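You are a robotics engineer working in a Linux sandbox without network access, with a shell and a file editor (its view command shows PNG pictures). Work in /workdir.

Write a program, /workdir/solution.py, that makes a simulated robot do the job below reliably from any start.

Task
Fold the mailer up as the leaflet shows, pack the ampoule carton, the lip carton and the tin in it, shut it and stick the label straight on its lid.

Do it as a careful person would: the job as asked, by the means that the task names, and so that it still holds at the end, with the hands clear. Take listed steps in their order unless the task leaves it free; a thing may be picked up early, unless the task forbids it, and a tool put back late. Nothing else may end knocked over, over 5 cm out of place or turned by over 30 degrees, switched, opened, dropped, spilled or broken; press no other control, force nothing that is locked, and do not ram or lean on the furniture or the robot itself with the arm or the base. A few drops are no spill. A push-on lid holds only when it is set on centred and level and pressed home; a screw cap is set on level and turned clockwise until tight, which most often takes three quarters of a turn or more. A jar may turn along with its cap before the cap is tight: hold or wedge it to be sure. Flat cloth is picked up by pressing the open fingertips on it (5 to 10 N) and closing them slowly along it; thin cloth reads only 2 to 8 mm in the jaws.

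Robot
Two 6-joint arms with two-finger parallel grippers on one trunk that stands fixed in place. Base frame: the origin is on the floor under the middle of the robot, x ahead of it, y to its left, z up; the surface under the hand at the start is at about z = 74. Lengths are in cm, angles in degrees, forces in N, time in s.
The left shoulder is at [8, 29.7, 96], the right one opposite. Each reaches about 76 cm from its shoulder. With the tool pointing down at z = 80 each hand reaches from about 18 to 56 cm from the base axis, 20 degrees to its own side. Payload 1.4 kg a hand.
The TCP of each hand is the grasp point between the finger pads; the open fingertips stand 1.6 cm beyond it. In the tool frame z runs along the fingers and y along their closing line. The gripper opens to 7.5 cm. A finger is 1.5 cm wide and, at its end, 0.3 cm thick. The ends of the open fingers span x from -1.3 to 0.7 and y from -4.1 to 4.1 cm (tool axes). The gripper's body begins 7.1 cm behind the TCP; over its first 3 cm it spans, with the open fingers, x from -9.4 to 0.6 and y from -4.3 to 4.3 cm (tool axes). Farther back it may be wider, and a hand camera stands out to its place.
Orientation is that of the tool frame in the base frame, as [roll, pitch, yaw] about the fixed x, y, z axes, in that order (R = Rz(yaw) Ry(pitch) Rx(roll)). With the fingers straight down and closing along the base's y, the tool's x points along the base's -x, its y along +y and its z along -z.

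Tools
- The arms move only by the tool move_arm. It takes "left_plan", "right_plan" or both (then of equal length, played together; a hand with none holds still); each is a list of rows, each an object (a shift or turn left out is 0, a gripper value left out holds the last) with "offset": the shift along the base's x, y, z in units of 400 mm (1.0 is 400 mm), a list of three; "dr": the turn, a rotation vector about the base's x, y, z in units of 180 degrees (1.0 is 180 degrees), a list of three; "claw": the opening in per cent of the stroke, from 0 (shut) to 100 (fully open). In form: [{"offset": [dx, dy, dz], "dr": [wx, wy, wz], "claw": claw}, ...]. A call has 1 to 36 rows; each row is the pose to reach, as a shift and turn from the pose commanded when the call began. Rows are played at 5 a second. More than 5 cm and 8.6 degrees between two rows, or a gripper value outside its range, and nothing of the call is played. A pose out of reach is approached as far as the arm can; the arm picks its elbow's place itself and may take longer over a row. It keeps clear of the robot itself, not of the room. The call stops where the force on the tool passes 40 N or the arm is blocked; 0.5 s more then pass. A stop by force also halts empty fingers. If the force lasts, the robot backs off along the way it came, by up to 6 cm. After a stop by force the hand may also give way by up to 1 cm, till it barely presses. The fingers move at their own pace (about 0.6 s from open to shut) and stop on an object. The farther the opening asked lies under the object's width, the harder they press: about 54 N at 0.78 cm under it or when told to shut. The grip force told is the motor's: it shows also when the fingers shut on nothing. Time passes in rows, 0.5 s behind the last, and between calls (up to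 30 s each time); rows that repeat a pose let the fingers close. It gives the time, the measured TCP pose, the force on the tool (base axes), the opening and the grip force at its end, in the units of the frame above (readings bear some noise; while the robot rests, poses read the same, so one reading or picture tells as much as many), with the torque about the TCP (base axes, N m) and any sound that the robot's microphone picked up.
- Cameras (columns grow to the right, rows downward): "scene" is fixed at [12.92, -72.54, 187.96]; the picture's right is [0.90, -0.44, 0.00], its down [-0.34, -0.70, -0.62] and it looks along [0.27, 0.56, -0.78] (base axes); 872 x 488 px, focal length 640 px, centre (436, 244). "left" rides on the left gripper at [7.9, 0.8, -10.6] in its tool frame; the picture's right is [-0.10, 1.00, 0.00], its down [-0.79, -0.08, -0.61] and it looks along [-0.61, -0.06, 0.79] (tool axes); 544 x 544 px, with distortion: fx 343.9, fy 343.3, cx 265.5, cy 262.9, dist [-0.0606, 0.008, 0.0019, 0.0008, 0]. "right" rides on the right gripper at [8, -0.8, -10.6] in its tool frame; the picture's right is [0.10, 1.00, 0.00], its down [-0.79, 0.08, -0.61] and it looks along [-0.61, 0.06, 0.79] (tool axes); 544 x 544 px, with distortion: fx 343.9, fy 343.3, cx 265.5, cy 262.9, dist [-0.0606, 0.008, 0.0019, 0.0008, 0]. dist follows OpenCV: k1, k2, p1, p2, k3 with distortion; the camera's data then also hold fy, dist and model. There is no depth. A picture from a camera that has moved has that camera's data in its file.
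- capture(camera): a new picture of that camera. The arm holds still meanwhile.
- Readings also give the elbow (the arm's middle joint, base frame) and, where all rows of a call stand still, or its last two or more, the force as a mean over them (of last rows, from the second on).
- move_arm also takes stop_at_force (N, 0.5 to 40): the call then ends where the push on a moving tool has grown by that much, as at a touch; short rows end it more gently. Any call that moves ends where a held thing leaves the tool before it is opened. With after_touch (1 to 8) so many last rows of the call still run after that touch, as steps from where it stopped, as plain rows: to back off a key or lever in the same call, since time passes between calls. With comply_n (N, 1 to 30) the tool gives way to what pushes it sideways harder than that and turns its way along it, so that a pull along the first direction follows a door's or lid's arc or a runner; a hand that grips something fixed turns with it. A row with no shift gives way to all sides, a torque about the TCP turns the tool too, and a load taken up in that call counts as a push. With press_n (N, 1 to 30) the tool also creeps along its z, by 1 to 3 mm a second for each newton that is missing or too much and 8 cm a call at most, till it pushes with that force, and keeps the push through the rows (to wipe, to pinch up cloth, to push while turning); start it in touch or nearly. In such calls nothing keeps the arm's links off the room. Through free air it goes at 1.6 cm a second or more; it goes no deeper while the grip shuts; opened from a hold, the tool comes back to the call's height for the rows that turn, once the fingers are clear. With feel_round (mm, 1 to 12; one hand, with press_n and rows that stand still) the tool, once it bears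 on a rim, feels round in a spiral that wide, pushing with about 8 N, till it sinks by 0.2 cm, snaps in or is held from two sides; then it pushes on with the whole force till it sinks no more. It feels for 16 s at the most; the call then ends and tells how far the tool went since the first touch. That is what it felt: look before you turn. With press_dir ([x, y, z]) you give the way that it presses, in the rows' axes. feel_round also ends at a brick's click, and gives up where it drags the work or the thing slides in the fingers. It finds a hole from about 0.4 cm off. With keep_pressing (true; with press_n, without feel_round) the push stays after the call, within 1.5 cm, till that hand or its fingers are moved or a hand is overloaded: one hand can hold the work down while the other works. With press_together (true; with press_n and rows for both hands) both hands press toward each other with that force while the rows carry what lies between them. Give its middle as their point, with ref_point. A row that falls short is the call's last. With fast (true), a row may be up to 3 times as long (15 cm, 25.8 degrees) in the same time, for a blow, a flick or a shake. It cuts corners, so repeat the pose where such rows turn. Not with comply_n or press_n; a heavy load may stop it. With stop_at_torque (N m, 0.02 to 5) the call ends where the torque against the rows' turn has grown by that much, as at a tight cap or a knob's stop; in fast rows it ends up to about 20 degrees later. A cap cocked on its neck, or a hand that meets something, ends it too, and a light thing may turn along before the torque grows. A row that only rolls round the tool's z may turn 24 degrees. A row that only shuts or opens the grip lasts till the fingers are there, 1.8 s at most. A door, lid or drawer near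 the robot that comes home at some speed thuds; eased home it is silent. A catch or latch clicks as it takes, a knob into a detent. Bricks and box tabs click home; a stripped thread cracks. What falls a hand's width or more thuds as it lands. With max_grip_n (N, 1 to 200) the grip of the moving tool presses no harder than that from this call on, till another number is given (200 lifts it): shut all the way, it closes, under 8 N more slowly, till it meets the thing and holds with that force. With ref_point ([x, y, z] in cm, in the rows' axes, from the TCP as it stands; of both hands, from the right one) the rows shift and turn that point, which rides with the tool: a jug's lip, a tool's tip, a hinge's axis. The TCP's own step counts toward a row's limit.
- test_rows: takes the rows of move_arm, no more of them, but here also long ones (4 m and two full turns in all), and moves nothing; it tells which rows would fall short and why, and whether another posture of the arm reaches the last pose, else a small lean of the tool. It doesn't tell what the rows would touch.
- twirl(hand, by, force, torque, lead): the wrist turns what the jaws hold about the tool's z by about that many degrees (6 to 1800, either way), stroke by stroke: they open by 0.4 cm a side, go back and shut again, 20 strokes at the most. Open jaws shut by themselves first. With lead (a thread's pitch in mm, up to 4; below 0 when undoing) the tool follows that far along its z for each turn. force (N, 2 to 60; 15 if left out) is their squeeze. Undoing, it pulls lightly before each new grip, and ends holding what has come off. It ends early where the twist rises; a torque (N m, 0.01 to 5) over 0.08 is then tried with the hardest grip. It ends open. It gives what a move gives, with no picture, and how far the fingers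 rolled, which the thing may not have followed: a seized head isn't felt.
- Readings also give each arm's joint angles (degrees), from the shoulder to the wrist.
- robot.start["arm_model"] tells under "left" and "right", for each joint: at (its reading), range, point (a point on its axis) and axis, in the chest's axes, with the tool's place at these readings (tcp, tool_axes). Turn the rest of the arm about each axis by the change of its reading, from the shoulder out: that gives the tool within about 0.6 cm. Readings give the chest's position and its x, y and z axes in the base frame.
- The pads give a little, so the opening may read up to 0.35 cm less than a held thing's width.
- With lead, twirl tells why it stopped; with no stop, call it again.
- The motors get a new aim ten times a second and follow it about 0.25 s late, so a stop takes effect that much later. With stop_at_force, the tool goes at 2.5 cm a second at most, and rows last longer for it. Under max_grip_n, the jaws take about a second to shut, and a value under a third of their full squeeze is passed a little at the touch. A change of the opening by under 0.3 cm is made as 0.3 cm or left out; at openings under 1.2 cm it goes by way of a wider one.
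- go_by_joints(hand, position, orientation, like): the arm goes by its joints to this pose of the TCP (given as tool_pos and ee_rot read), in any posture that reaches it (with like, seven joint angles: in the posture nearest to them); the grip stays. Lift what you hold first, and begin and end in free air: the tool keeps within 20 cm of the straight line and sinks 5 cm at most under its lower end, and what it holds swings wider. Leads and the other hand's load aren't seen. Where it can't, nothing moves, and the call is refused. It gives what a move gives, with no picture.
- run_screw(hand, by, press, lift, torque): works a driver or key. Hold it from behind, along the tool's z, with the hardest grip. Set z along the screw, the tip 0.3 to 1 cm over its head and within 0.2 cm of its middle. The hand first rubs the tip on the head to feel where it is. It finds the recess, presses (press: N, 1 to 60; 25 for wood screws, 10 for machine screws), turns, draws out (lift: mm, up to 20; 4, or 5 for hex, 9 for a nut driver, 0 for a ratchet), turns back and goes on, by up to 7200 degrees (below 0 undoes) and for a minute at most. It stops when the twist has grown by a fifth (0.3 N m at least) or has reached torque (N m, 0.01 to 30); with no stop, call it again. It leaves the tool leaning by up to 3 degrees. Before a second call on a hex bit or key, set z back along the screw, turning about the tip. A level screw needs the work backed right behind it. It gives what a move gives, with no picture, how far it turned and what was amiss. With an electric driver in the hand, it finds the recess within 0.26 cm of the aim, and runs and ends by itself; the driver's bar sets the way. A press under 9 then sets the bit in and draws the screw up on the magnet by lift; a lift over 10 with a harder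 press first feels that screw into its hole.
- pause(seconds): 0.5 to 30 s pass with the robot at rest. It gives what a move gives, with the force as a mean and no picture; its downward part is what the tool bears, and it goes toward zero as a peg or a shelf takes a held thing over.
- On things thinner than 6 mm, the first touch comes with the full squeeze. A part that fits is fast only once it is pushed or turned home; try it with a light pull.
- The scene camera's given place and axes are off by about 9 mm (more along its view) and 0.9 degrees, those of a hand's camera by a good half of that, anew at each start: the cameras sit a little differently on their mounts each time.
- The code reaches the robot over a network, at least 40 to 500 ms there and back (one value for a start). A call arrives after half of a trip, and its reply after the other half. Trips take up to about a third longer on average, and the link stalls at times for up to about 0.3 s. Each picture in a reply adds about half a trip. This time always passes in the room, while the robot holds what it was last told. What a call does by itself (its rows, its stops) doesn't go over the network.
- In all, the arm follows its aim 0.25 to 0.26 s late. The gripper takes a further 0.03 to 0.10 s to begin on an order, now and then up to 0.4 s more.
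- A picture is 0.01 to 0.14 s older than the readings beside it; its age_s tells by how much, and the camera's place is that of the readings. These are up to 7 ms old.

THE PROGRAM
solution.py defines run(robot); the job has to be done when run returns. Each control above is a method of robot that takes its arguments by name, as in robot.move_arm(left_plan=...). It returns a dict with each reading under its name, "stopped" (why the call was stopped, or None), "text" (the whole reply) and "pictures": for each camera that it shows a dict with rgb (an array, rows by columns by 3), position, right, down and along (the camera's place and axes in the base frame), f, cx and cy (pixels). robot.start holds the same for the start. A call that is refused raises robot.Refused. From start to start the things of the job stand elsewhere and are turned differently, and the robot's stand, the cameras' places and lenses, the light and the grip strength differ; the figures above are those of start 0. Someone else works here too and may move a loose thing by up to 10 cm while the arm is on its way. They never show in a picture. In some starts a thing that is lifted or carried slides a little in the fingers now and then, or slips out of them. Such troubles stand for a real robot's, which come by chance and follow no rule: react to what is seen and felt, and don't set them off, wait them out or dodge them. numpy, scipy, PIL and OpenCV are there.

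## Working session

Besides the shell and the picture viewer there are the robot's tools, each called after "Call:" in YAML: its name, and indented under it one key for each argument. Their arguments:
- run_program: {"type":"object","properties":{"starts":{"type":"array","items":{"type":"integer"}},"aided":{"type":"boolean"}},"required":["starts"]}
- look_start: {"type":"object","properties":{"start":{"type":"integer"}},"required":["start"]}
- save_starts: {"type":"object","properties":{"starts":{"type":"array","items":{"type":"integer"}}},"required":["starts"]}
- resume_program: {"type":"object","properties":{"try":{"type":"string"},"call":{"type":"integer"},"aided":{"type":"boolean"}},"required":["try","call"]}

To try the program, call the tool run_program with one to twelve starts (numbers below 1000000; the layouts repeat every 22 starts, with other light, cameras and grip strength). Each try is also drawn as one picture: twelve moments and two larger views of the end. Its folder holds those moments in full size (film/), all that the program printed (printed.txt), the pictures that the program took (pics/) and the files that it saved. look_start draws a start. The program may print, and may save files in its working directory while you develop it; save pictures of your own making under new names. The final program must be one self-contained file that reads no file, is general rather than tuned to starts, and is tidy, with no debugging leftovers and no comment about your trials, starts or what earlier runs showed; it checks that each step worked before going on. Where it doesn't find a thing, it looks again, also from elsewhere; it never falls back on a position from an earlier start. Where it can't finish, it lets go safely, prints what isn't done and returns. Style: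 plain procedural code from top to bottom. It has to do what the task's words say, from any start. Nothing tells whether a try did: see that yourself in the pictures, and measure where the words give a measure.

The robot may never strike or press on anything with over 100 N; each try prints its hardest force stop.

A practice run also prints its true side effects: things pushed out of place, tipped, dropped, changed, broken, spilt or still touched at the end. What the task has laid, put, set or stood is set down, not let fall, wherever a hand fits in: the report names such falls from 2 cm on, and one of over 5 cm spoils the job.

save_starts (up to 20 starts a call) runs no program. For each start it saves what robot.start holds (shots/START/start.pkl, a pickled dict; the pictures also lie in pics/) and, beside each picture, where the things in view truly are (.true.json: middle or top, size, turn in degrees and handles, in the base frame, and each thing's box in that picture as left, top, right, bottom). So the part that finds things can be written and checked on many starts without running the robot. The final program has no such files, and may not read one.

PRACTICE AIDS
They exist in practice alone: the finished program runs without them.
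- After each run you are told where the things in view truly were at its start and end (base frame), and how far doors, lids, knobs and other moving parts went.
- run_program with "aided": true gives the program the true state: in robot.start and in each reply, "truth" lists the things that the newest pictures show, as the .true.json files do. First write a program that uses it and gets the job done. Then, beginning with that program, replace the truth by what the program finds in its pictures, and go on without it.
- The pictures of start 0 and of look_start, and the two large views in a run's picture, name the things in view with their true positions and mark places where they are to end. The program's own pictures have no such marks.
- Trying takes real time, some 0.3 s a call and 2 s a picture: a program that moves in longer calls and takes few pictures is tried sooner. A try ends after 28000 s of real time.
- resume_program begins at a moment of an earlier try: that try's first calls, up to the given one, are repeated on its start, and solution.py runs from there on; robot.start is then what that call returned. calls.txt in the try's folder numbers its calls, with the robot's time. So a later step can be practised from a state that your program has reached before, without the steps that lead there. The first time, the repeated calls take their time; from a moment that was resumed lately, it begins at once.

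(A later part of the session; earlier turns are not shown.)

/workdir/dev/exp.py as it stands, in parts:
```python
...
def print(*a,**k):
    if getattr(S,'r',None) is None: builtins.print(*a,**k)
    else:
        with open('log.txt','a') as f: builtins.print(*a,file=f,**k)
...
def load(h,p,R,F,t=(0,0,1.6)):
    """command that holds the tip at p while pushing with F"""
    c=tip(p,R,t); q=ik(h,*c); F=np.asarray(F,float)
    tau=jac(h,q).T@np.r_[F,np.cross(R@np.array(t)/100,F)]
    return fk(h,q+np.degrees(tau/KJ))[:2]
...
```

```bash
cd /workdir && ls && ls dev && wc -l dev/*.py
```

```text
dev
pics
runs
shots
solution.py
start0
v
base.py
coll.py
coll0.py
e2.py
e3.py
e_lift.py
exp.py
kin.py
lg
mk
probes.py
sheet.py
    34 dev/base.py
    26 dev/coll.py
    19 dev/coll0.py
    27 dev/e2.py
    56 dev/e3.py
    32 dev/e_lift.py
    74 dev/exp.py
    38 dev/kin.py
     1 dev/probes.py
    14 dev/sheet.py
   321 total
```

```bash
cd /workdir && cat dev/base.py dev/kin.py dev/coll.py
```

```text
import numpy as np, cv2, pickle, time
from scipy.spatial.transform import Rotation as Rot, Slerp
np.set_printoptions(precision=2, suppress=True, linewidth=160)
def rpy(e): return Rot.from_euler('xyz', e, degrees=True).as_matrix()
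def rv(v): return Rot.from_rotvec(np.asarray(v,float), degrees=True).as_matrix()
def unit(v): v=np.asarray(v,float); return v/np.linalg.norm(v)
def frame(z,x):
    z=unit(z); x=np.asarray(x,float); x=unit(x-z*(x@z)); return np.column_stack([x,np.cross(z,x),z])
class S: pass
def init(robot):
    S.r=robot; S.last=robot.start; S.cmd={}; S.log=[]
    for h in ('left','right'): S.cmd[h]=meas(h)
def meas(h): return np.array(S.last[h+'_tool_pos'],float), rpy(S.last[h+'_ee_rot'])
def steps(a,b,cm,deg):
    return max(1,int(np.ceil(max(np.linalg.norm(b[0]-a[0])/cm, np.degrees(Rot.from_matrix(b[1]@a[1].T).magnitude())/deg))))
def lerp(a,b,t):
    return a[0]+(b[0]-a[0])*t, Rot.from_rotvec(Rot.from_matrix(b[1]@a[1].T).as_rotvec()*t).as_matrix()@a[1]
def row(h,p,claw=None):
    c=S.cmd[h]
    r={'offset':[float(x) for x in (p[0]-c[0])/40],'dr':[float(x) for x in Rot.from_matrix(p[1]@c[1].T).as_rotvec()/np.pi]}
    if claw is not None: r['claw']=float(claw)
    return r
def go(h,p=None,R=None,claw=None,cm=4,deg=8,hold=1,**kw):
    a=S.cmd[h]; b=(a[0] if p is None else np.array(p,float), a[1] if R is None else R)
    n=steps(a,b,cm,deg); P=[lerp(a,b,(i+1)/n) for i in range(n)]+[b]*hold
    for k in range(0,len(P),36):
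        t=time.time()
        S.last=S.r.move_arm(**{h+'_plan':[row(h,q,claw) for q in P[k:k+36]]},**kw)
        S.cmd[h]=P[k:k+36][-1]
        if S.last['stopped']:
            print('STOP',S.last['stopped']); S.cmd[h]=meas(h); break
    m=meas(h)
    print(h,'t',S.last['time_s'],'cmd',b[0],'err',m[0]-b[0],Rot.from_matrix(m[1]@b[1].T).as_rotvec(degrees=True),'F',S.last[h+'_ft_force'],'gap',S.last[h+'_finger_gap'],'q',S.last[h+'_joint angles'],list(S.last.get('pictures',{})))
    return S.last
LIMITS = np.array([[-148, 173], [-88, 118], [2, 175], [-88, 88], [2, 178], [-118, 118]], float)
SIDE = {'left': 1, 'right': -1}
DOWN = np.diag([-1.0, 1.0, -1.0])
def ik(h, p, R):
    s = SIDE[h]
    w = np.asarray(p, float) - 16.63 * R[:, 2] - 4.4 * R[:, 0] - [6, 30 * s, 96]
    a = np.degrees(np.arctan2(w[1], w[0]))
    M = rv([0, 0, -a]) @ R @ DOWN
    pitch, roll, spin = Rot.from_matrix(M).as_euler('YXZ', degrees=True)
    x = np.hypot(w[0], w[1]) - 2 + 7.4 * np.sin(np.radians(pitch))
    z = w[2] + 7.4 * np.cos(np.radians(pitch))
    fore = np.hypot(24.5, 6)
    c = (x * x + z * z - 26.4 ** 2 - fore ** 2) / (2 * 26.4 * fore)
    if abs(c) > 1:
        return None
    bend = np.arccos(c)
    q2 = np.degrees(np.arctan2(x, z) - np.arctan2(fore * np.sin(bend), 26.4 + fore * c))
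    q3 = np.degrees(bend + np.arctan2(6, 24.5))
    return np.array([-s * a, q2, q3, pitch - q2 - q3 + 180, 90 + s * roll, s * spin])
def margin(h, p, R):
    q = ik(h, p, R)
    if q is None: return -99.0
    return float(min(np.min(q - LIMITS[:, 0]), np.min(LIMITS[:, 1] - q), q[2] - 20))
def fk(h, q):
    s = SIDE[h]
    R = rv([0, 0, -s * q[0]]); p = np.array([6, 30 * s, 96.0]) + R @ [2, 0, 0]; J = [p]
    R = R @ rv([0, q[1], 0]); p = p + R @ [0, 0, 26.4]; J.append(p)
    R = R @ rv([0, q[2] - 90, 0]); p = p + R @ [24.5, 0, 6]; J.append(p)
    R = R @ rv([0, q[3] - 90, 0]); p = p + R @ [0, 0, -7.4]; J.append(p)
    R = R @ rv([s * (q[4] - 90), 0, 0]) @ rv([0, 0, s * q[5]]) @ DOWN
    return p + R @ [4.4, 0, 16.63], R, J
def jac(h, q):
    p, R, _ = fk(h, q); J = np.zeros((6, 6))
    for j in range(6):
        d = np.zeros(6); d[j] = 0.01
        p1, R1, _ = fk(h, q + d)
        J[:3, j] = (p1 - p) / 100 / np.radians(0.01); J[3:, j] = Rot.from_matrix(R1 @ R.T).as_rotvec() / np.radians(0.01)
    return J
def chain(*rows):
    out = []
    for link, a, b, r, n in rows:
        out += [(link, *(np.array(a) * (1 - t) + np.array(b) * t), r) for t in np.linspace(0, 1, n)]
    return np.array(out)
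BALLS = chain((0, (0, 0, 0), (0, 0, 26.4), 4.2, 5), (1, (0, 0, 0), (2.3, 0, 6), 5.5, 2), (1, (4, 0, 7), (21, 0, 5), 3.2, 7), (1, (24.6, 0, 6), (24.6, 0, 6), 4.6, 1),
              (2, (0.4, 0, 6), (4.5, 0, 2.6), 2.9, 3), (2, (5, 0, 0), (7.2, 0, -1.2), 2.8, 2), (2, (7.5, 0, 1), (7.5, 0, 2.4), 2.6, 2),
              (3, (-4.4, 0, -18), (-4.4, 0, -12), 3.0, 3), (3, (-8.2, -3.1, -8.6), (-0.6, -3.1, -8.6), 1.8, 4), (3, (-8.2, 3.1, -8.6), (-0.6, 3.1, -8.6), 1.8, 4),
              (3, (-8.2, 0, -8.6), (-0.6, 0, -8.6), 1.8, 2), (3, (1, 0, -11.5), (6, 0, -11.5), 1.2, 3), (3, (8.5, 0, -11.4), (8.5, 0, -11.4), 2.2, 1))
def links(h, q):
    s = SIDE[h]
    R = rv([0, 0, -s * q[0]]); p = np.array([6, 30 * s, 96.0]) + R @ [2, 0, 0]
    R = R @ rv([0, q[1], 0]); F = [(p, R)]; p = p + R @ [0, 0, 26.4]
    R = R @ rv([0, q[2] - 90, 0]); F.append((p, R)); p = p + R @ [24.5, 0, 6]
    R = R @ rv([0, q[3] - 90, 0]); p = p + R @ [0, 0, -7.4]; F.append((p, R))
    R = R @ rv([s * (q[4] - 90), 0, 0]) @ rv([0, 0, s * q[5]]) @ DOWN; F.append((p + R @ [4.4, 0, 16.63], R))
    return F
def balls(h, p, R):
    F = links(h, ik(h, p, R)); k = BALLS[:, 0].astype(int)
    return np.array([f[0] for f in F])[k] + np.einsum('nij,nj->ni', np.array([f[1] for f in F])[k], BALLS[:, 1:4])
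def arm_gap(a, b):
    D = np.linalg.norm(a[:, None] - b[None], axis=2) - BALLS[:, 4][:, None] - BALLS[:, 4][None]
    return D.min()
def beam_gap(a):
    d = np.hypot(np.maximum(a[:, 0] - 16.3, 0), np.maximum(a[:, 2] - 88.7, 0)) - BALLS[:, 4]
    return d[7:].min()
```

```bash
cd /workdir && cat dev/exp.py dev/e_lift.py dev/e3.py dev/mk dev/lg
```

```text
T={}
def note(r=None):
    for t in (r or S.last).get('truth') or []: T[t['name']]=t
def angles(r=None):
    r=r or S.last; note(r)
    d={t['name'].replace('mailer ',''):t for t in r.get('truth') or []}
    m=d.get('mailer',{})
    return f"{m.get('centre')} {m.get('yaw')} t{m.get('tilt')} "+' '.join(''.join(w[0] if w not in('wing',) else 'W' for w in n.split())+':%.0f'%t['now'] for n,t in sorted(d.items()) if 'now' in t and abs(t['now'])>0.6)
def box():
    m=T['mailer']; S.B=rv([0,0,m['yaw']]); S.o=np.array([m['centre'][0],m['centre'][1],74.0])
def P(u,v,z): return S.o+S.B@[u,v,z]
def Dv(u,v,z): return S.B@np.array([u,v,z],float)
def tip(p,R,t=(0,0,1.6)): return np.asarray(p)-R@np.array(t,float),R
def play(plans,cm=4,deg=8,hold=1,tag='',t=None,**kw):
    """plans: hand -> list of (p,R[,claw]); waypoints are shared between hands"""
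    rows={h:[] for h in plans}; cur={h:S.cmd[h] for h in plans}
    for i in range(len(next(iter(plans.values())))):
        n=max(steps(cur[h],plans[h][i],cm,deg) for h in plans)
        for h in plans:
            w=plans[h][i]
            rows[h]+=[lerp(cur[h],w,(k+1)/n)+(w[2] if len(w)>2 else None,) for k in range(n)]; cur[h]=w[:2]
    for h in plans:
        rows[h]+=[rows[h][-1]]*hold
        m=min(margin(h,r[0],r[1]) for r in rows[h])
        if m<1: print('MARGIN',tag,h,m,[k for k,r in enumerate(rows[h]) if margin(h,r[0],r[1])<1],len(rows[h]),[ik(h,r[0],r[1]) for r in rows[h] if margin(h,r[0],r[1])==m][:1]); raise SystemExit
    N=len(next(iter(rows.values()))); g=99; bm=99
    for k in range(N):
        B={h:balls(h,*(rows[h][k][:2] if h in plans else S.cmd[h])) for h in SIDE}
        g=min(g,arm_gap(B['left'],B['right'])); bm=min([bm]+[beam_gap(B[h]) for h in plans])
    if g<1.5 or bm<1: print('CLOSE',tag,'arms %.1f beam %.1f'%(g,bm))
    if S.r is None:
        for h in plans: S.cmd[h]=rows[h][-1][:2]
        return
    N=len(next(iter(rows.values())))
    for k in range(0,N,36):
        S.last=S.r.move_arm(**{h+'_plan':[row(h,q[:2],q[2]) for q in rows[h][k:k+36]] for h in plans},**kw)
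        for h in plans: S.cmd[h]=rows[h][k:k+36][-1][:2]
        S.log.append((tag,dict(S.cmd),{k:v for k,v in S.last.items() if k!='pictures'})); pickle.dump(S.log,open('calls.pkl','wb'))
        if S.last['stopped']:
            print('STOP',S.last['stopped'])
            for h in plans: S.cmd[h]=meas(h)
            break
    for h in plans:
        m=meas(h); tt=np.array(t if t is not None else (0,0,1.6))
        print(tag,h[0],'tip',S.B.T@(m[0]+m[1]@tt-S.o),'err',S.B.T@(m[0]+m[1]@tt-S.cmd[h][0]-S.cmd[h][1]@tt),'F',S.B.T@S.last[h+'_ft_force'],'gap',S.last[h+'_finger_gap'],'|',angles())
    extra=[l for l in S.last['text'].split('\n') if not l.startswith(('left_','right_','left joints allow','right joints allow','time_s','chest','truth','stops so'))]
    if extra: print('   TEXT',extra)
    if 'out of reach' in S.last['text']: raise SystemExit
def cap(c):
    if S.r is None: return
    r=S.r.capture(camera=c); print('  cap',c,angles(r)); return r
def dry(run,start):
    import json
    class R: pass
    r=R(); r.start=pickle.load(open(f'/workdir/shots/{start}/start.pkl','rb'))
    r.start['truth']=sum((json.load(open(f'/workdir/shots/{start}/pics/000_{c}.true.json'))['things'] for c in ('scene','left','right')),[])
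    global init
    i0=init
    def init(x): i0(x); S.r=None
    run(r); print('dry ok')
import builtins
def print(*a,**k):
    if getattr(S,'r',None) is None: builtins.print(*a,**k)
    else:
        with open('log.txt','a') as f: builtins.print(*a,file=f,**k)
KJ=np.array([80,80,80,10,10,10.])
def load(h,p,R,F,t=(0,0,1.6)):
    """command that holds the tip at p while pushing with F"""
    c=tip(p,R,t); q=ik(h,*c); F=np.asarray(F,float)
    tau=jac(h,q).T@np.r_[F,np.cross(R@np.array(t)/100,F)]
    return fk(h,q+np.degrees(tau/KJ))[:2]
def where(h,t=(0,0,1.6)):
    if S.r is None: return np.array([25.3,0,0.2])
    m=meas(h); return S.B.T@(m[0]+m[1]@np.array(t)-S.o)
SG={'right':1,'left':-1}
R0=frame([0,0,-1],[0,-1,0])
def tool(h,lean=0,yaw=0,fwd=0):
    s=SG[h]
    return S.B@rv([0,0,-s*yaw])@rv([0,s*lean,0])@rv([fwd,0,0])@R0
def W(h,u,v,z,lean=0,yaw=0,fwd=0,F=None,claw=None,t=None):
    """u is mirrored to the hand's own side"""
    s=SG[h]; R=tool(h,lean,yaw,fwd); t=(0,0,1.6) if t is None else t
    w=tip(P(s*u,v,z),R,t) if F is None else load(h,P(s*u,v,z),R,Dv(s*F[0],F[1],F[2]),t)
    return w+((claw,) if claw is not None else ())
def hold(h,u,v,lean=30,yaw=0,fwd=0,F=18,high=10):
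    o=dict(lean=lean,yaw=yaw,fwd=fwd)
    play({h:[W(h,u+high*np.tan(np.radians(lean))*0.5,v,high,claw=0,**o),W(h,u,v,2.5,**o)]},tag='over')
    play({h:[W(h,u,v,0.6,**o),W(h,u,v,0.4,F=(0,0,-F),**o)]},tag='hold',cm=0.7)
    S.held=(h,u,v,o)
def unhold():
    h,u,v,o=S.held
    play({h:[W(h,u,v,0.8,**o),W(h,u,v,2.5,**o)]},tag='unhold',cm=1.5,hold=0)
def lift(h,ue,v,hinge,F=8,top=50,fwd=0,lean=0,high=10,yaw=0):
    L=ue-hinge; o=dict(fwd=fwd,lean=lean,yaw=yaw); s=SG[h]
    play({h:[W(h,ue+2,v,high,claw=0,**o),W(h,ue+1.2,v,2.5,**o)]},tag='over')
    cap(h)
    play({h:[W(h,ue+1.2,v,0.3,**o),W(h,ue+1.2,v,-0.1,F=(0,0,-7),**o)]},tag='touch',hold=2,cm=0.6)
    z0=where(h)[2]
    play({h:[W(h,ue+1.2,v,z0,F=(-3,0,-4),**o),W(h,ue,v,z0,F=(-12,0,-4),**o),W(h,ue,v,z0,F=(-F,0,-4),**o)]},tag='push',hold=1,cm=0.6)
    e=s*where(h)[0] if S.r else ue; Q=[]
    for a in np.linspace(0,top,4):
        c,sn=rad(a)
        Q.append(W(h,e-L+L*c,v,z0+L*sn+0.5,F=(-F*c,0,-F*sn*0.3),**o))
    play({h:Q},tag='lift%d'%a,hold=1,cm=1.2)
    play({h:[W(h,e-L+(L+2)*c,v,z0+(L+1.5)*sn,**o),W(h,ue+2,v,L+1,**o)]},tag='release',cm=1.5)
def rad(a): return np.cos(np.radians(a)),np.sin(np.radians(a))
def sync():
    for c in ('scene',): cap(c)
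    box()
def back_ear(h):
    g='left' if h=='right' else 'right'
    hold(g,5,3.5,lean=30,fwd=12,F=24,high=7)
    lift(h,15,8.5,10,fwd=15,high=7)
    Y=15
    play({h:[W(h,17.5,8.5,3,40,Y),W(h,16.5,8.5,0.3,45,Y),W(h,16,8.5,0,45,Y,F=(0,0,-2)),W(h,13,8.7,0.1,45,Y,F=(-2,0,0))]},tag='under',cm=1)
    def at(a,r=3.5):
        c,s=rad(a); return W(h,10+r*c+0.4*s,8.7,r*s+0.5*s+0.1,45,Y)
    play({h:[at(a) for a in range(30,181,15)]+[W(h,6.5,8.7,0.7,45,Y,F=(0,0,-4))]},tag='fold',cm=1)
    play({h:[at(150,4),at(120,5),at(90,6.5),W(h,14,8,9,30,Y)]},tag='release',cm=1.5)
    unhold()
def front_wall():
    h,g='right','left'
    hold(g,4,3.8,lean=25,fwd=5,F=24,high=4)
    u=3.5; L=6.8; F=8
    def Wf(v,z,fwd,F=None):
        R=S.B@rv([fwd,0,0])@rv([0,12,0])@rv([0,0,90])@R0
        return tip(P(u,v,z),R) if F is None else load(h,P(u,v,z),R,Dv(0,F[0],F[1]))
    play({h:[W(h,14,-6,11),Wf(-13,8,0),Wf(-13.6,2.5,0)]},tag='over')
    cap(h)
    play({h:[Wf(-13.6,0.3,0),Wf(-13.6,-0.1,0,(0,-7))]},tag='touch',hold=2,cm=0.6)
    z0=where(h)[2]
    play({h:[Wf(-13.6,z0,0,(3,-4)),Wf(-12.45,z0,0,(12,-4)),Wf(-12.45,z0,0,(F,-4))]},tag='push',cm=0.6)
    e=where(h)[1] if S.r else -12.45; Q=[]
    for a in np.linspace(0,50,4):
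        c,s=rad(a); Q.append(Wf(e+L-L*c,z0+L*s+0.5,0,(F*c,-F*s*0.3)))
    play({h:Q},tag='lift',cm=1.6)
    play({h:[Wf(e+L-(L+2)*c,z0+(L+1.5)*s,0),Wf(-14.2,5,0)]},tag='release',cm=1.5)
    play({h:[Wf(-14.2,0.4,15),Wf(-12,0.6,25)]},tag='under',cm=1)
    def at(a,r=5.2,fwd=35):
        c,s=rad(a); return Wf(-5.65-r*c-0.4*s,r*s+0.5*s+0.1,fwd)
    play({h:[at(25,6.2,30),at(45,5.5),at(60)]},tag='arc',cm=1)
    play({h:[at(a) for a in range(75,121,15)]},tag='arc',cm=1)
    play({h:[at(a,4.8) for a in range(135,181,15)]+[Wf(-1,0.9,35,(0,-6))]},tag='arc',cm=1)
    play({h:[at(150,4.8),at(120,5),at(90,5.5,30),at(70,6,20),Wf(-9,9,10)]},tag='release',cm=1.5)
    play({h:[W(h,14,-6,11)]},tag='away')
def front_ear(h):
    def at(a,z=2.5,r=3.4,F=None):
        c,s=rad(a); return W(h,10+r*c+0.45*s,-5.65+r*s-0.45*c,z,0,-np.interp(a,[0,170],[-55,75]),F=F)
    play({h:[W(h,14,-7,10,0,claw=0),at(-30,9),at(-30)]},tag='down',cm=2)
    for A in (45,90,135,180,195):
        play({h:[at(A-30),at(A-15),at(A)]},tag='ear%d'%A,cm=1)
    play({h:[at(170),at(140),at(110,4),at(80,6),at(70,9),W(h,14,-4,11,0)]},tag='release',cm=1.5)
def run(robot):
    init(robot); note(); box()
    back_ear('right'); back_ear('left'); sync()
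    play({'left':[W('left',12,0,10,20)],'right':[W('right',14,-2,11,10)]},tag='park')
    front_wall()
    front_ear('right'); sync()
    unhold(); play({'left':[W('left',12,0,11,20)]},tag='park')
    hold('right',4,3,lean=35,F=15,high=10)
    front_ear('left'); sync()
if __name__=='__main__': dry(run,1)
#!/bin/bash
cd /workdir; cat dev/base.py dev/kin.py dev/coll.py dev/exp.py dev/e_lift.py "$@" > solution.py; python3 solution.py
#!/bin/bash
cd /workdir; d=$(ls -d runs/* | tail -1); echo $d; sed -e 's/ gap [0-9.]*//; s/  */ /g' $d/log.txt | cut -c1-230 | tail -n ${1:-200}; ls $d/pics | grep png | tr '\n' ' '
```

View /workdir/start0/pics/000_scene.png

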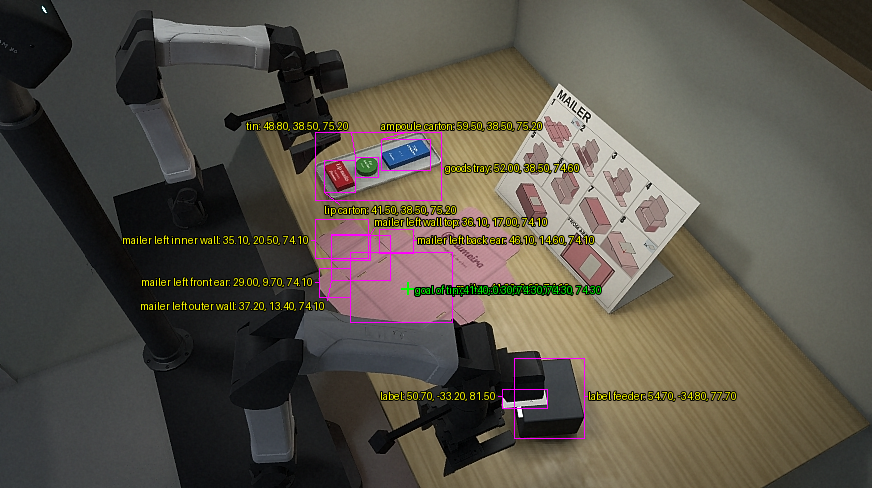

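View /workdir/v/leaf.png

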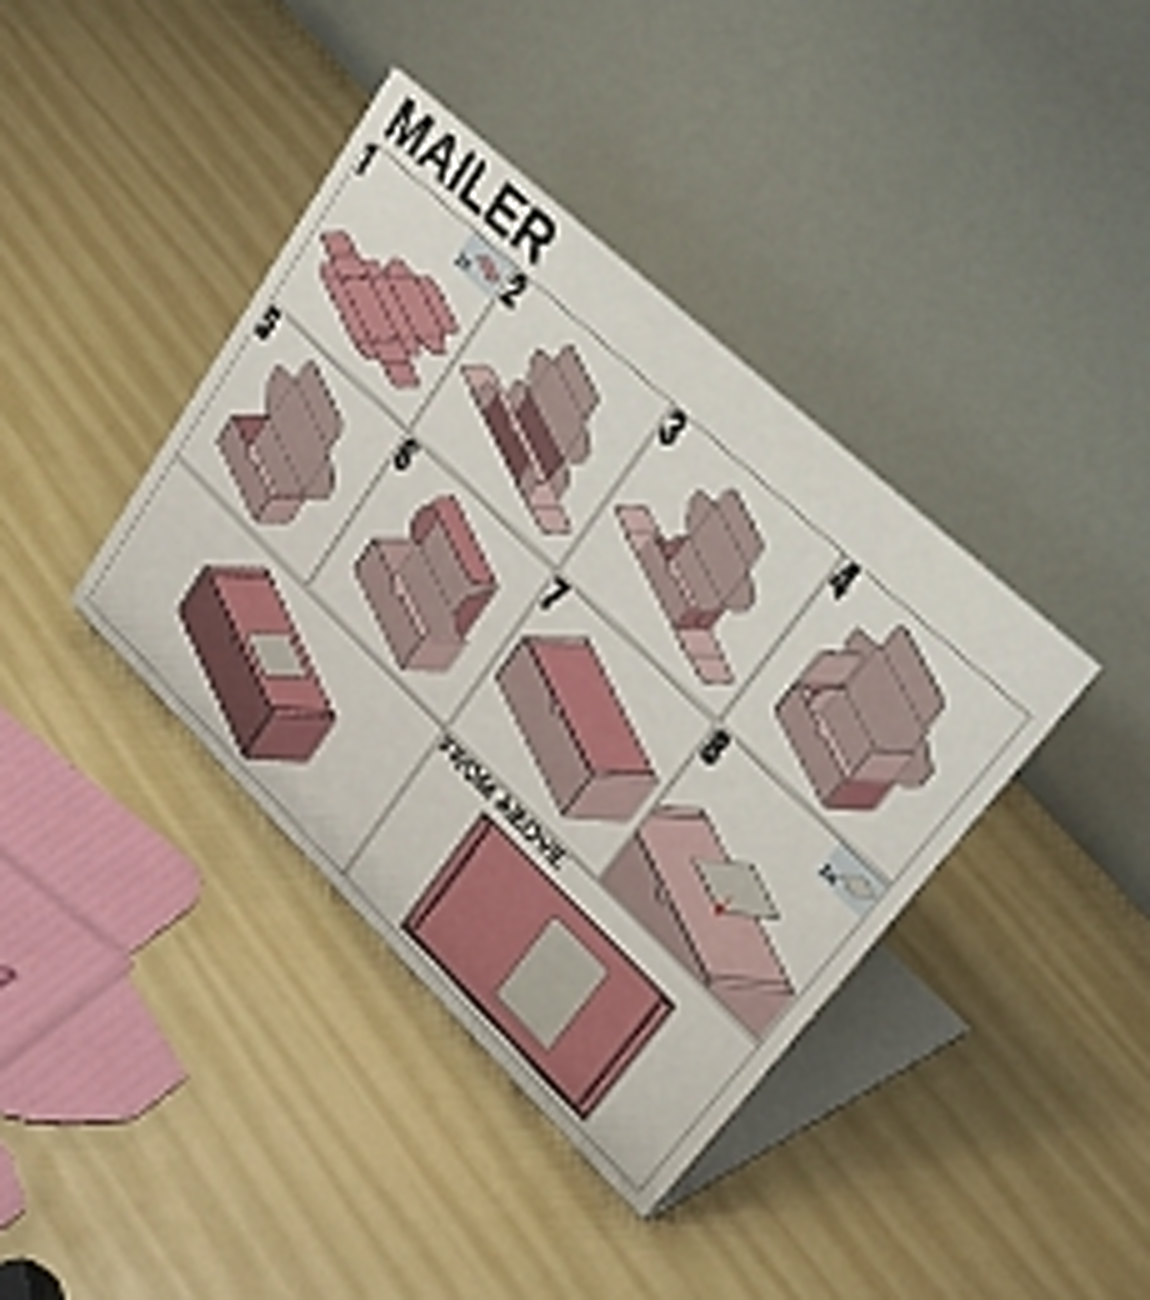

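View /workdir/runs/022_start1/film.png

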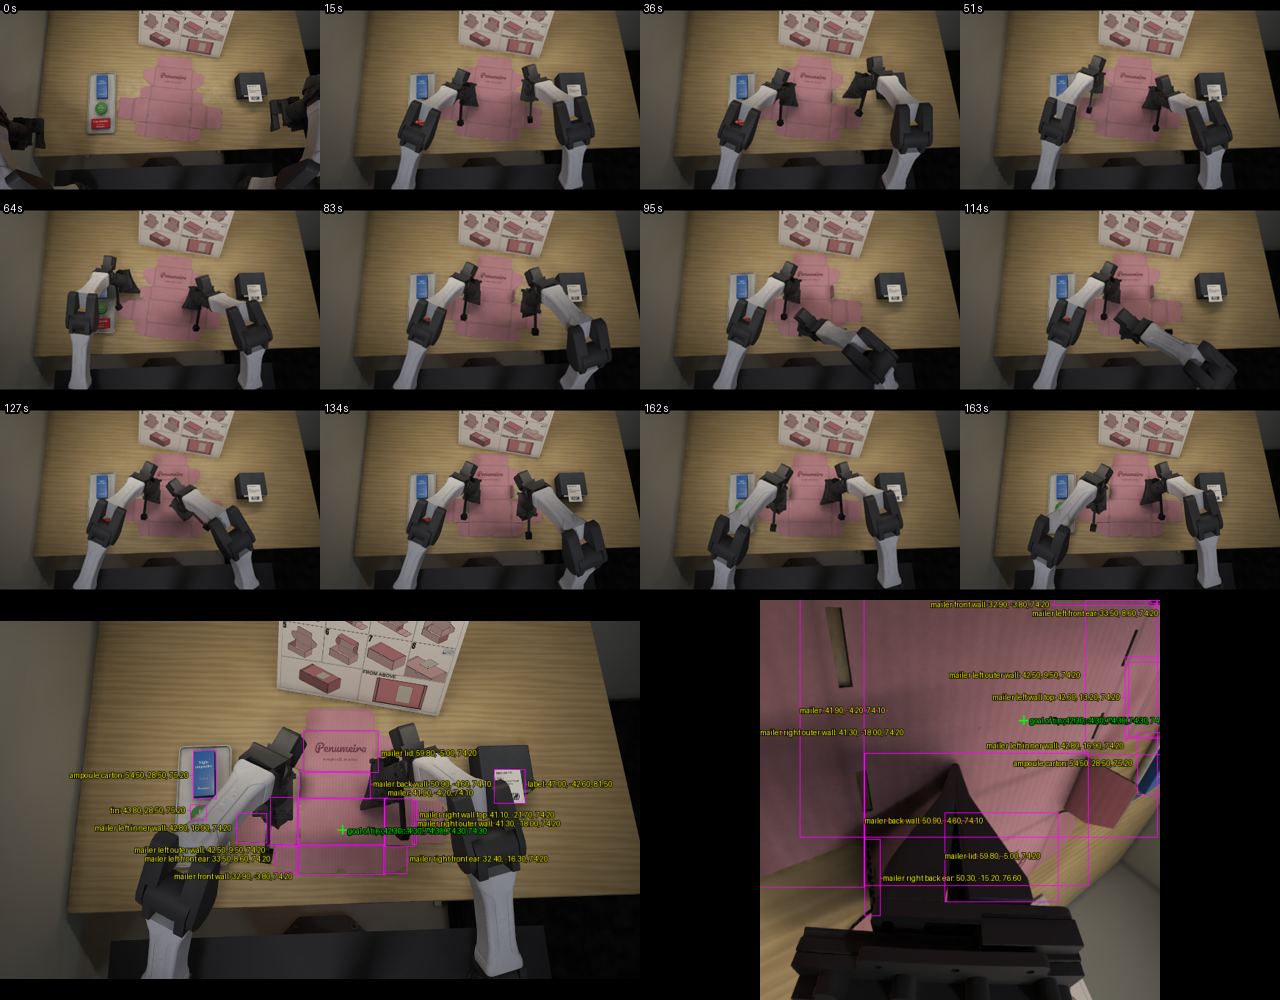

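```bash
cd /workdir && cat > v/lay.py <<'E'
import json,numpy as np
for s in range(22):
    T={}
    for c in ('scene','left','right'):
        for t in json.load(open(f'shots/{s}/pics/000_{c}.true.json'))['things']: T[t['name']]=t
    def g(n):
        t=T.get(n)
        if not t: return ' '*19
        c=t.get('centre') or t.get('top'); return '%5.1f %5.1f %5.0f  '%(c[0],c[1],t.get('yaw',0))
    print('%2d'%s,'M',g('mailer'),'T',g('goods tray'),'F',g('label feeder'),'L',g('label'),'Lf',g('leaflet'))
print(list(T)); print(T['label'],T['label feeder'],T['mailer'])
E
python3 v/lay.py; cat dev/sheet.py
```

```text
 0 M  41.0   0.2   -74   T  52.0  38.5   -90   F  54.7 -34.8  -111   L  50.7 -33.2  -111   Lf                    
 1 M  40.7  -3.7   -99   T  47.0  28.5   -90   F  51.3 -42.6   -90   L  47.0 -42.6   -90   Lf                    
 2 M  33.9  -6.2   -92   T                     F                     L  41.7 -43.3   -69   Lf                    
 3 M  33.4  -3.6   -97   T  39.3  30.9    90   F                     L  41.6 -39.6   -84   Lf                    
 4 M  38.0   5.7   -65   T  47.3  38.9   -92   F  51.2 -32.8   -70   L  47.1 -34.2   -70   Lf                    
 5 M  44.5  -6.1   -65   T  51.7  28.7   -90   F  55.6 -42.6   -88   L  51.3 -42.8   -88   Lf                    
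 6 M  49.0 -19.3   -46   T                     F                     L  56.7 -49.5   -88   Lf                    
 7 M  46.5   5.7  -103   T  52.0  38.5   -90   F  55.6 -34.6   -87   L  51.3 -34.9   -87   Lf                    
 8 M  34.8   1.2  -107   T  42.5  38.3   -85   F                     L  41.4 -33.4   -70   Lf                    
 9 M  32.8   0.9   -99   T                     F                     L  42.1 -36.4   -92   Lf                    
10 M  41.5  10.0   138   T  42.2  43.2   -87   F  46.1 -27.0   -81   L  41.8 -27.6   -81   Lf                    
11 M  47.5   4.0   141   T  41.2  38.0   147   F  51.5 -33.5   -83   L  47.3 -34.1   -83   Lf                    
12 M  47.5   3.6   -51   T                     F                     L  55.8 -28.7   -79   Lf                    
13 M  39.2  -7.3   -85   T                     F                     L  46.1 -43.4   -93   Lf                    
14 M  34.9  -8.5  -114   T  42.0  23.5   -90   F                     L  42.3 -46.7  -100   Lf                    
15 M  39.1  -0.8  -144   T  42.0  33.5   -90   F  45.2 -37.3   -79   L  41.0 -38.1   -79   Lf                    
16 M  41.1  -0.4   -86   T  45.2  33.6    88   F  50.0 -34.5   -93   L  45.7 -34.3   -93   Lf                    
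17 M  39.3  -9.8   -70   T                     F                     L  47.2 -43.5  -115   Lf                    
18 M  38.3   7.3   -58   T  43.9  39.8    98   F  51.0 -34.6   -71   L  47.0 -36.0   -71   Lf                    
19 M  38.8   5.8  -109   T                     F                     L  46.3 -35.6   -87   Lf                    
20 M  47.5   1.1     9   T  47.0  43.5   -90   F                     L  45.9 -29.1   -95   Lf                    
21 M  47.3   1.8   -95   T                     F                     L  56.9 -31.7   -93   Lf                    
['mailer', 'ampoule carton', 'mailer inside', 'lip carton', 'tin', 'label', 'mailer right front ear', 'mailer front wall', 'mailer left front ear', 'mailer right outer wall', 'mailer right wall top', 'mailer right inner wall', 'mailer left inner wall', 'mailer left wall top', 'mailer left outer wall', 'mailer right back ear']
import sys, cv2, numpy as np, os
# usage: sheet.py out cols scale files...   (hand pictures are turned upright)
out,cols,sc=sys.argv[1],int(sys.argv[2]),float(sys.argv[3]); ims=[]
for f in sys.argv[4:]:
    im=cv2.imread(f)
    if im.shape[0]==im.shape[1] and '/pics/' in f: im=im[::-1,::-1].copy()
    im=cv2.resize(im,None,fx=sc,fy=sc,interpolation=cv2.INTER_AREA if sc<1 else cv2.INTER_CUBIC)
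    cv2.putText(im,os.path.basename(f)[:-4],(4,14),0,0.5,(0,255,255),1); ims.append(im)
rows=[]
for k in range(0,len(ims),cols):
    g=ims[k:k+cols]; H=max(i.shape[0] for i in g)
    rows.append(np.hstack([np.pad(i,((0,H-i.shape[0]),(0,0),(0,0))) for i in g]))
W=max(r.shape[1] for r in rows)
cv2.imwrite(out,np.vstack([np.pad(r,((0,0),(0,W-r.shape[1]),(0,0))) for r in rows]))Traceback (most recent call last):
  File "/workdir/v/lay.py", line 11, in <module>
    print(list(T)); print(T['label'],T['label feeder'],T['mailer'])
                                     ~^^^^^^^^^^^^^^^^
KeyError: 'label feeder'
```

```bash
cd /workdir && ls -lt v | head -50; python3 - <<'E'
import json
T=json.load(open('shots/1/pics/000_scene.true.json'))
for t in T['things']: print(t)
E
```

```text
total 16536
-rw-r--r-- 1 agent agent     526 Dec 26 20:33 lay.py
-rw-r--r-- 1 agent agent  622577 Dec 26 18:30 a.png
-rw-r--r-- 1 agent agent 1370427 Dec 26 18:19 b.png
-rw-r--r-- 1 agent agent 1574562 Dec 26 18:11 leaf.png
-rw-r--r-- 1 agent agent 2245247 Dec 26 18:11 sc18.png
-rw-r--r-- 1 agent agent 3691148 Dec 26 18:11 sc12.png
-rw-r--r-- 1 agent agent 3807801 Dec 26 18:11 sc6.png
-rw-r--r-- 1 agent agent 3602684 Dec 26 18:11 sc0.png
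{'name': 'mailer', 'centre': [40.7, -3.7, 74.1], 'size': [20.6, 11.3, 0.3], 'yaw': -99.0, 'tilt': 0, 'foot_top_z': [74.0, 74.3], 'box': [399, 241, 523, 319]}
{'name': 'ampoule carton', 'centre': [54.5, 28.5, 75.2], 'size': [5.2, 11.5, 1.6], 'yaw': -88.0, 'tilt': 0, 'foot_top_z': [74.4, 76.0], 'box': [263, 176, 294, 242]}
{'name': 'mailer inside', 'top': [41.1, -3.8, 74.3], 'size': [16.2, 8.6], 'yaw': -99.0}
{'name': 'lip carton', 'centre': [36.5, 28.5, 75.2], 'size': [8.5, 4.6, 1.6], 'yaw': -88.0, 'tilt': 0, 'foot_top_z': [74.4, 76.0], 'box': [249, 293, 301, 324]}
{'name': 'tin', 'centre': [43.8, 28.5, 75.2], 'size': [5.6, 5.6, 1.7], 'yaw': -90.0, 'tilt': 0, 'foot_top_z': [74.4, 76.1], 'box': [259, 250, 293, 283]}
{'name': 'label', 'centre': [47.0, -42.6, 81.5], 'size': [6.0, 8.0, 0.0], 'yaw': -90.0, 'tilt': 0, 'foot_top_z': [81.4, 81.6], 'box': [673, 202, 715, 249]}
{'name': 'label feeder', 'centre': [51.3, -42.6, 77.7], 'size': [12.0, 11.8, 7.5], 'yaw': -90.0, 'tilt': 0, 'foot_top_z': [74.0, 81.5], 'box': [638, 169, 729, 243]}
{'name': 'mailer right inner wall', 'centre': [37.5, -24.7, 74.1], 'handles': [[37.1, -27.2, 74.1]], 'moves': 'turns', 'axis': [-0.99, 0.15, 0.0], 'pivot': [38.0, -21.3, 74.1], 'now': 0.0, 'shut_open': [90.0, 0.0], 'box': [562, 261, 604, 324]}
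{'name': 'mailer right wall top', 'centre': [38.1, -21.0, 74.1], 'moves': 'turns', 'axis': [-0.99, 0.15, 0.0], 'pivot': [38.1, -20.7, 74.1], 'now': 0.0, 'shut_open': [90.0, 0.0], 'box': [558, 261, 565, 322]}
{'name': 'goods tray', 'centre': [47.0, 28.5, 74.6], 'size': [13.0, 30.0, 1.3], 'yaw': -90.0, 'tilt': 0, 'foot_top_z': [74.0, 75.3], 'box': [236, 169, 316, 336]}
{'name': 'mailer right outer wall', 'centre': [38.7, -17.3, 74.1], 'moves': 'turns', 'axis': [-0.99, 0.15, 0.0], 'pivot': [39.2, -13.9, 74.1], 'now': -0.0, 'shut_open': [90.0, 0.0], 'box': [518, 254, 562, 324]}
{'name': 'mailer right front ear', 'centre': [30.0, -14.8, 74.1], 'handles': [[30.1, -16.7, 74.1]], 'moves': 'turns', 'axis': [-0.99, 0.15, 0.0], 'pivot': [30.2, -12.2, 74.1], 'now': -0.0, 'shut_open': [90.0, 0.0], 'box': [513, 320, 546, 357]}
{'name': 'mailer right back ear', 'centre': [47.6, -17.4, 74.1], 'handles': [[47.0, -19.3, 74.1]], 'moves': 'turns', 'axis': [-0.99, 0.15, 0.0], 'pivot': [48.2, -15.0, 74.1], 'now': 0.0, 'shut_open': [90.0, 0.0], 'box': [521, 219, 553, 256]}
{'name': 'mailer left inner wall', 'centre': [43.9, 17.2, 74.1], 'handles': [[44.3, 19.7, 74.1]], 'moves': 'turns', 'axis': [0.99, -0.15, 0.0], 'pivot': [43.4, 13.9, 74.1], 'now': 0.0, 'shut_open': [90.0, 0.0], 'box': [318, 236, 365, 298]}
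{'name': 'mailer left front ear', 'centre': [33.8, 10.0, 74.1], 'handles': [[34.5, 11.8, 74.1]], 'moves': 'turns', 'axis': [0.99, -0.15, 0.0], 'pivot': [33.2, 7.5, 74.1], 'now': -0.0, 'shut_open': [90.0, 0.0], 'box': [367, 303, 401, 342]}
{'name': 'mailer left wall top', 'centre': [43.4, 13.6, 74.1], 'moves': 'turns', 'axis': [0.99, -0.15, 0.0], 'pivot': [43.3, 13.2, 74.1], 'now': 0.0, 'shut_open': [90.0, 0.0], 'box': [356, 238, 369, 298]}
```

```bash
cd /workdir && cat > v/rect.py <<'E'
import json,pickle,numpy as np,cv2
acc=[];
for s in (1,3,16,13,7,9):
    st=pickle.load(open(f'shots/{s}/start.pkl','rb')); c=st['pictures']['scene']
    T={}
    for k in ('scene','left','right'):
        for t in json.load(open(f'shots/{s}/pics/000_{k}.true.json'))['things']: T[t['name']]=t
    m=T['mailer']; a=np.radians(m['yaw']); N=20
    u,v=np.meshgrid(np.arange(-28,28,1/N),np.arange(32,-16,-1/N))
    X=np.stack([m['centre'][0]+u*np.cos(a)-v*np.sin(a),m['centre'][1]+u*np.sin(a)+v*np.cos(a),u*0+74.25],-1)-c['position']
    d=X@c['along']; px=c['cx']+c['f']*(X@c['right'])/d; py=c['cy']+c['f']*(X@c['down'])/d
    im=cv2.remap(c['rgb'][...,::-1],px.astype('f4'),py.astype('f4'),cv2.INTER_CUBIC); acc.append(im)
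    if s==1: print({k:v for k,v in c.items() if k!='rgb'}, {k:v for k,v in st['pictures']['left'].items() if k!='rgb'})
im=np.clip(acc[0]*1.6,0,255).astype('u1')
for k in range(-25,26,5):
    cv2.line(im,((k+28)*N,0),((k+28)*N,12),(0,255,255),1); cv2.putText(im,str(k),((k+28)*N,26),0,0.4,(0,255,255),1)
for k in range(-15,31,5):
    cv2.line(im,(0,(32-k)*N),(12,(32-k)*N),(0,255,255),1); cv2.putText(im,str(k),(14,(32-k)*N),0,0.4,(0,255,255),1)
cv2.imwrite('v/a.png',im)
E
python3 v/rect.py; ls runs/*/pics/*_right.png runs/*/pics/*_left.png | wc -l
```

```text
{'position': array([ 16.58,   2.03, 182.67]), 'right': array([-0.0411, -0.9992,  0.    ]), 'down': array([-0.9547,  0.0392, -0.2949]), 'along': array([ 0.2946, -0.0121, -0.9555]), 'f': 636.2, 'cx': 436.0, 'cy': 244.0, 'age_s': 0.095} {'position': array([ 16.65,  49.09, 106.31]), 'right': array([0.0952, 0.9954, 0.0047]), 'down': array([ 0.7918, -0.0787,  0.6057]), 'along': array([ 0.6034, -0.0539, -0.7957]), 'f': 343.9, 'cx': 265.5, 'cy': 262.9, 'fy': 343.3, 'dist': array([-0.0606,  0.008 ,  0.0019,  0.0008,  0.    ]), 'model': 'radial', 'age_s': 0.023}
125
```

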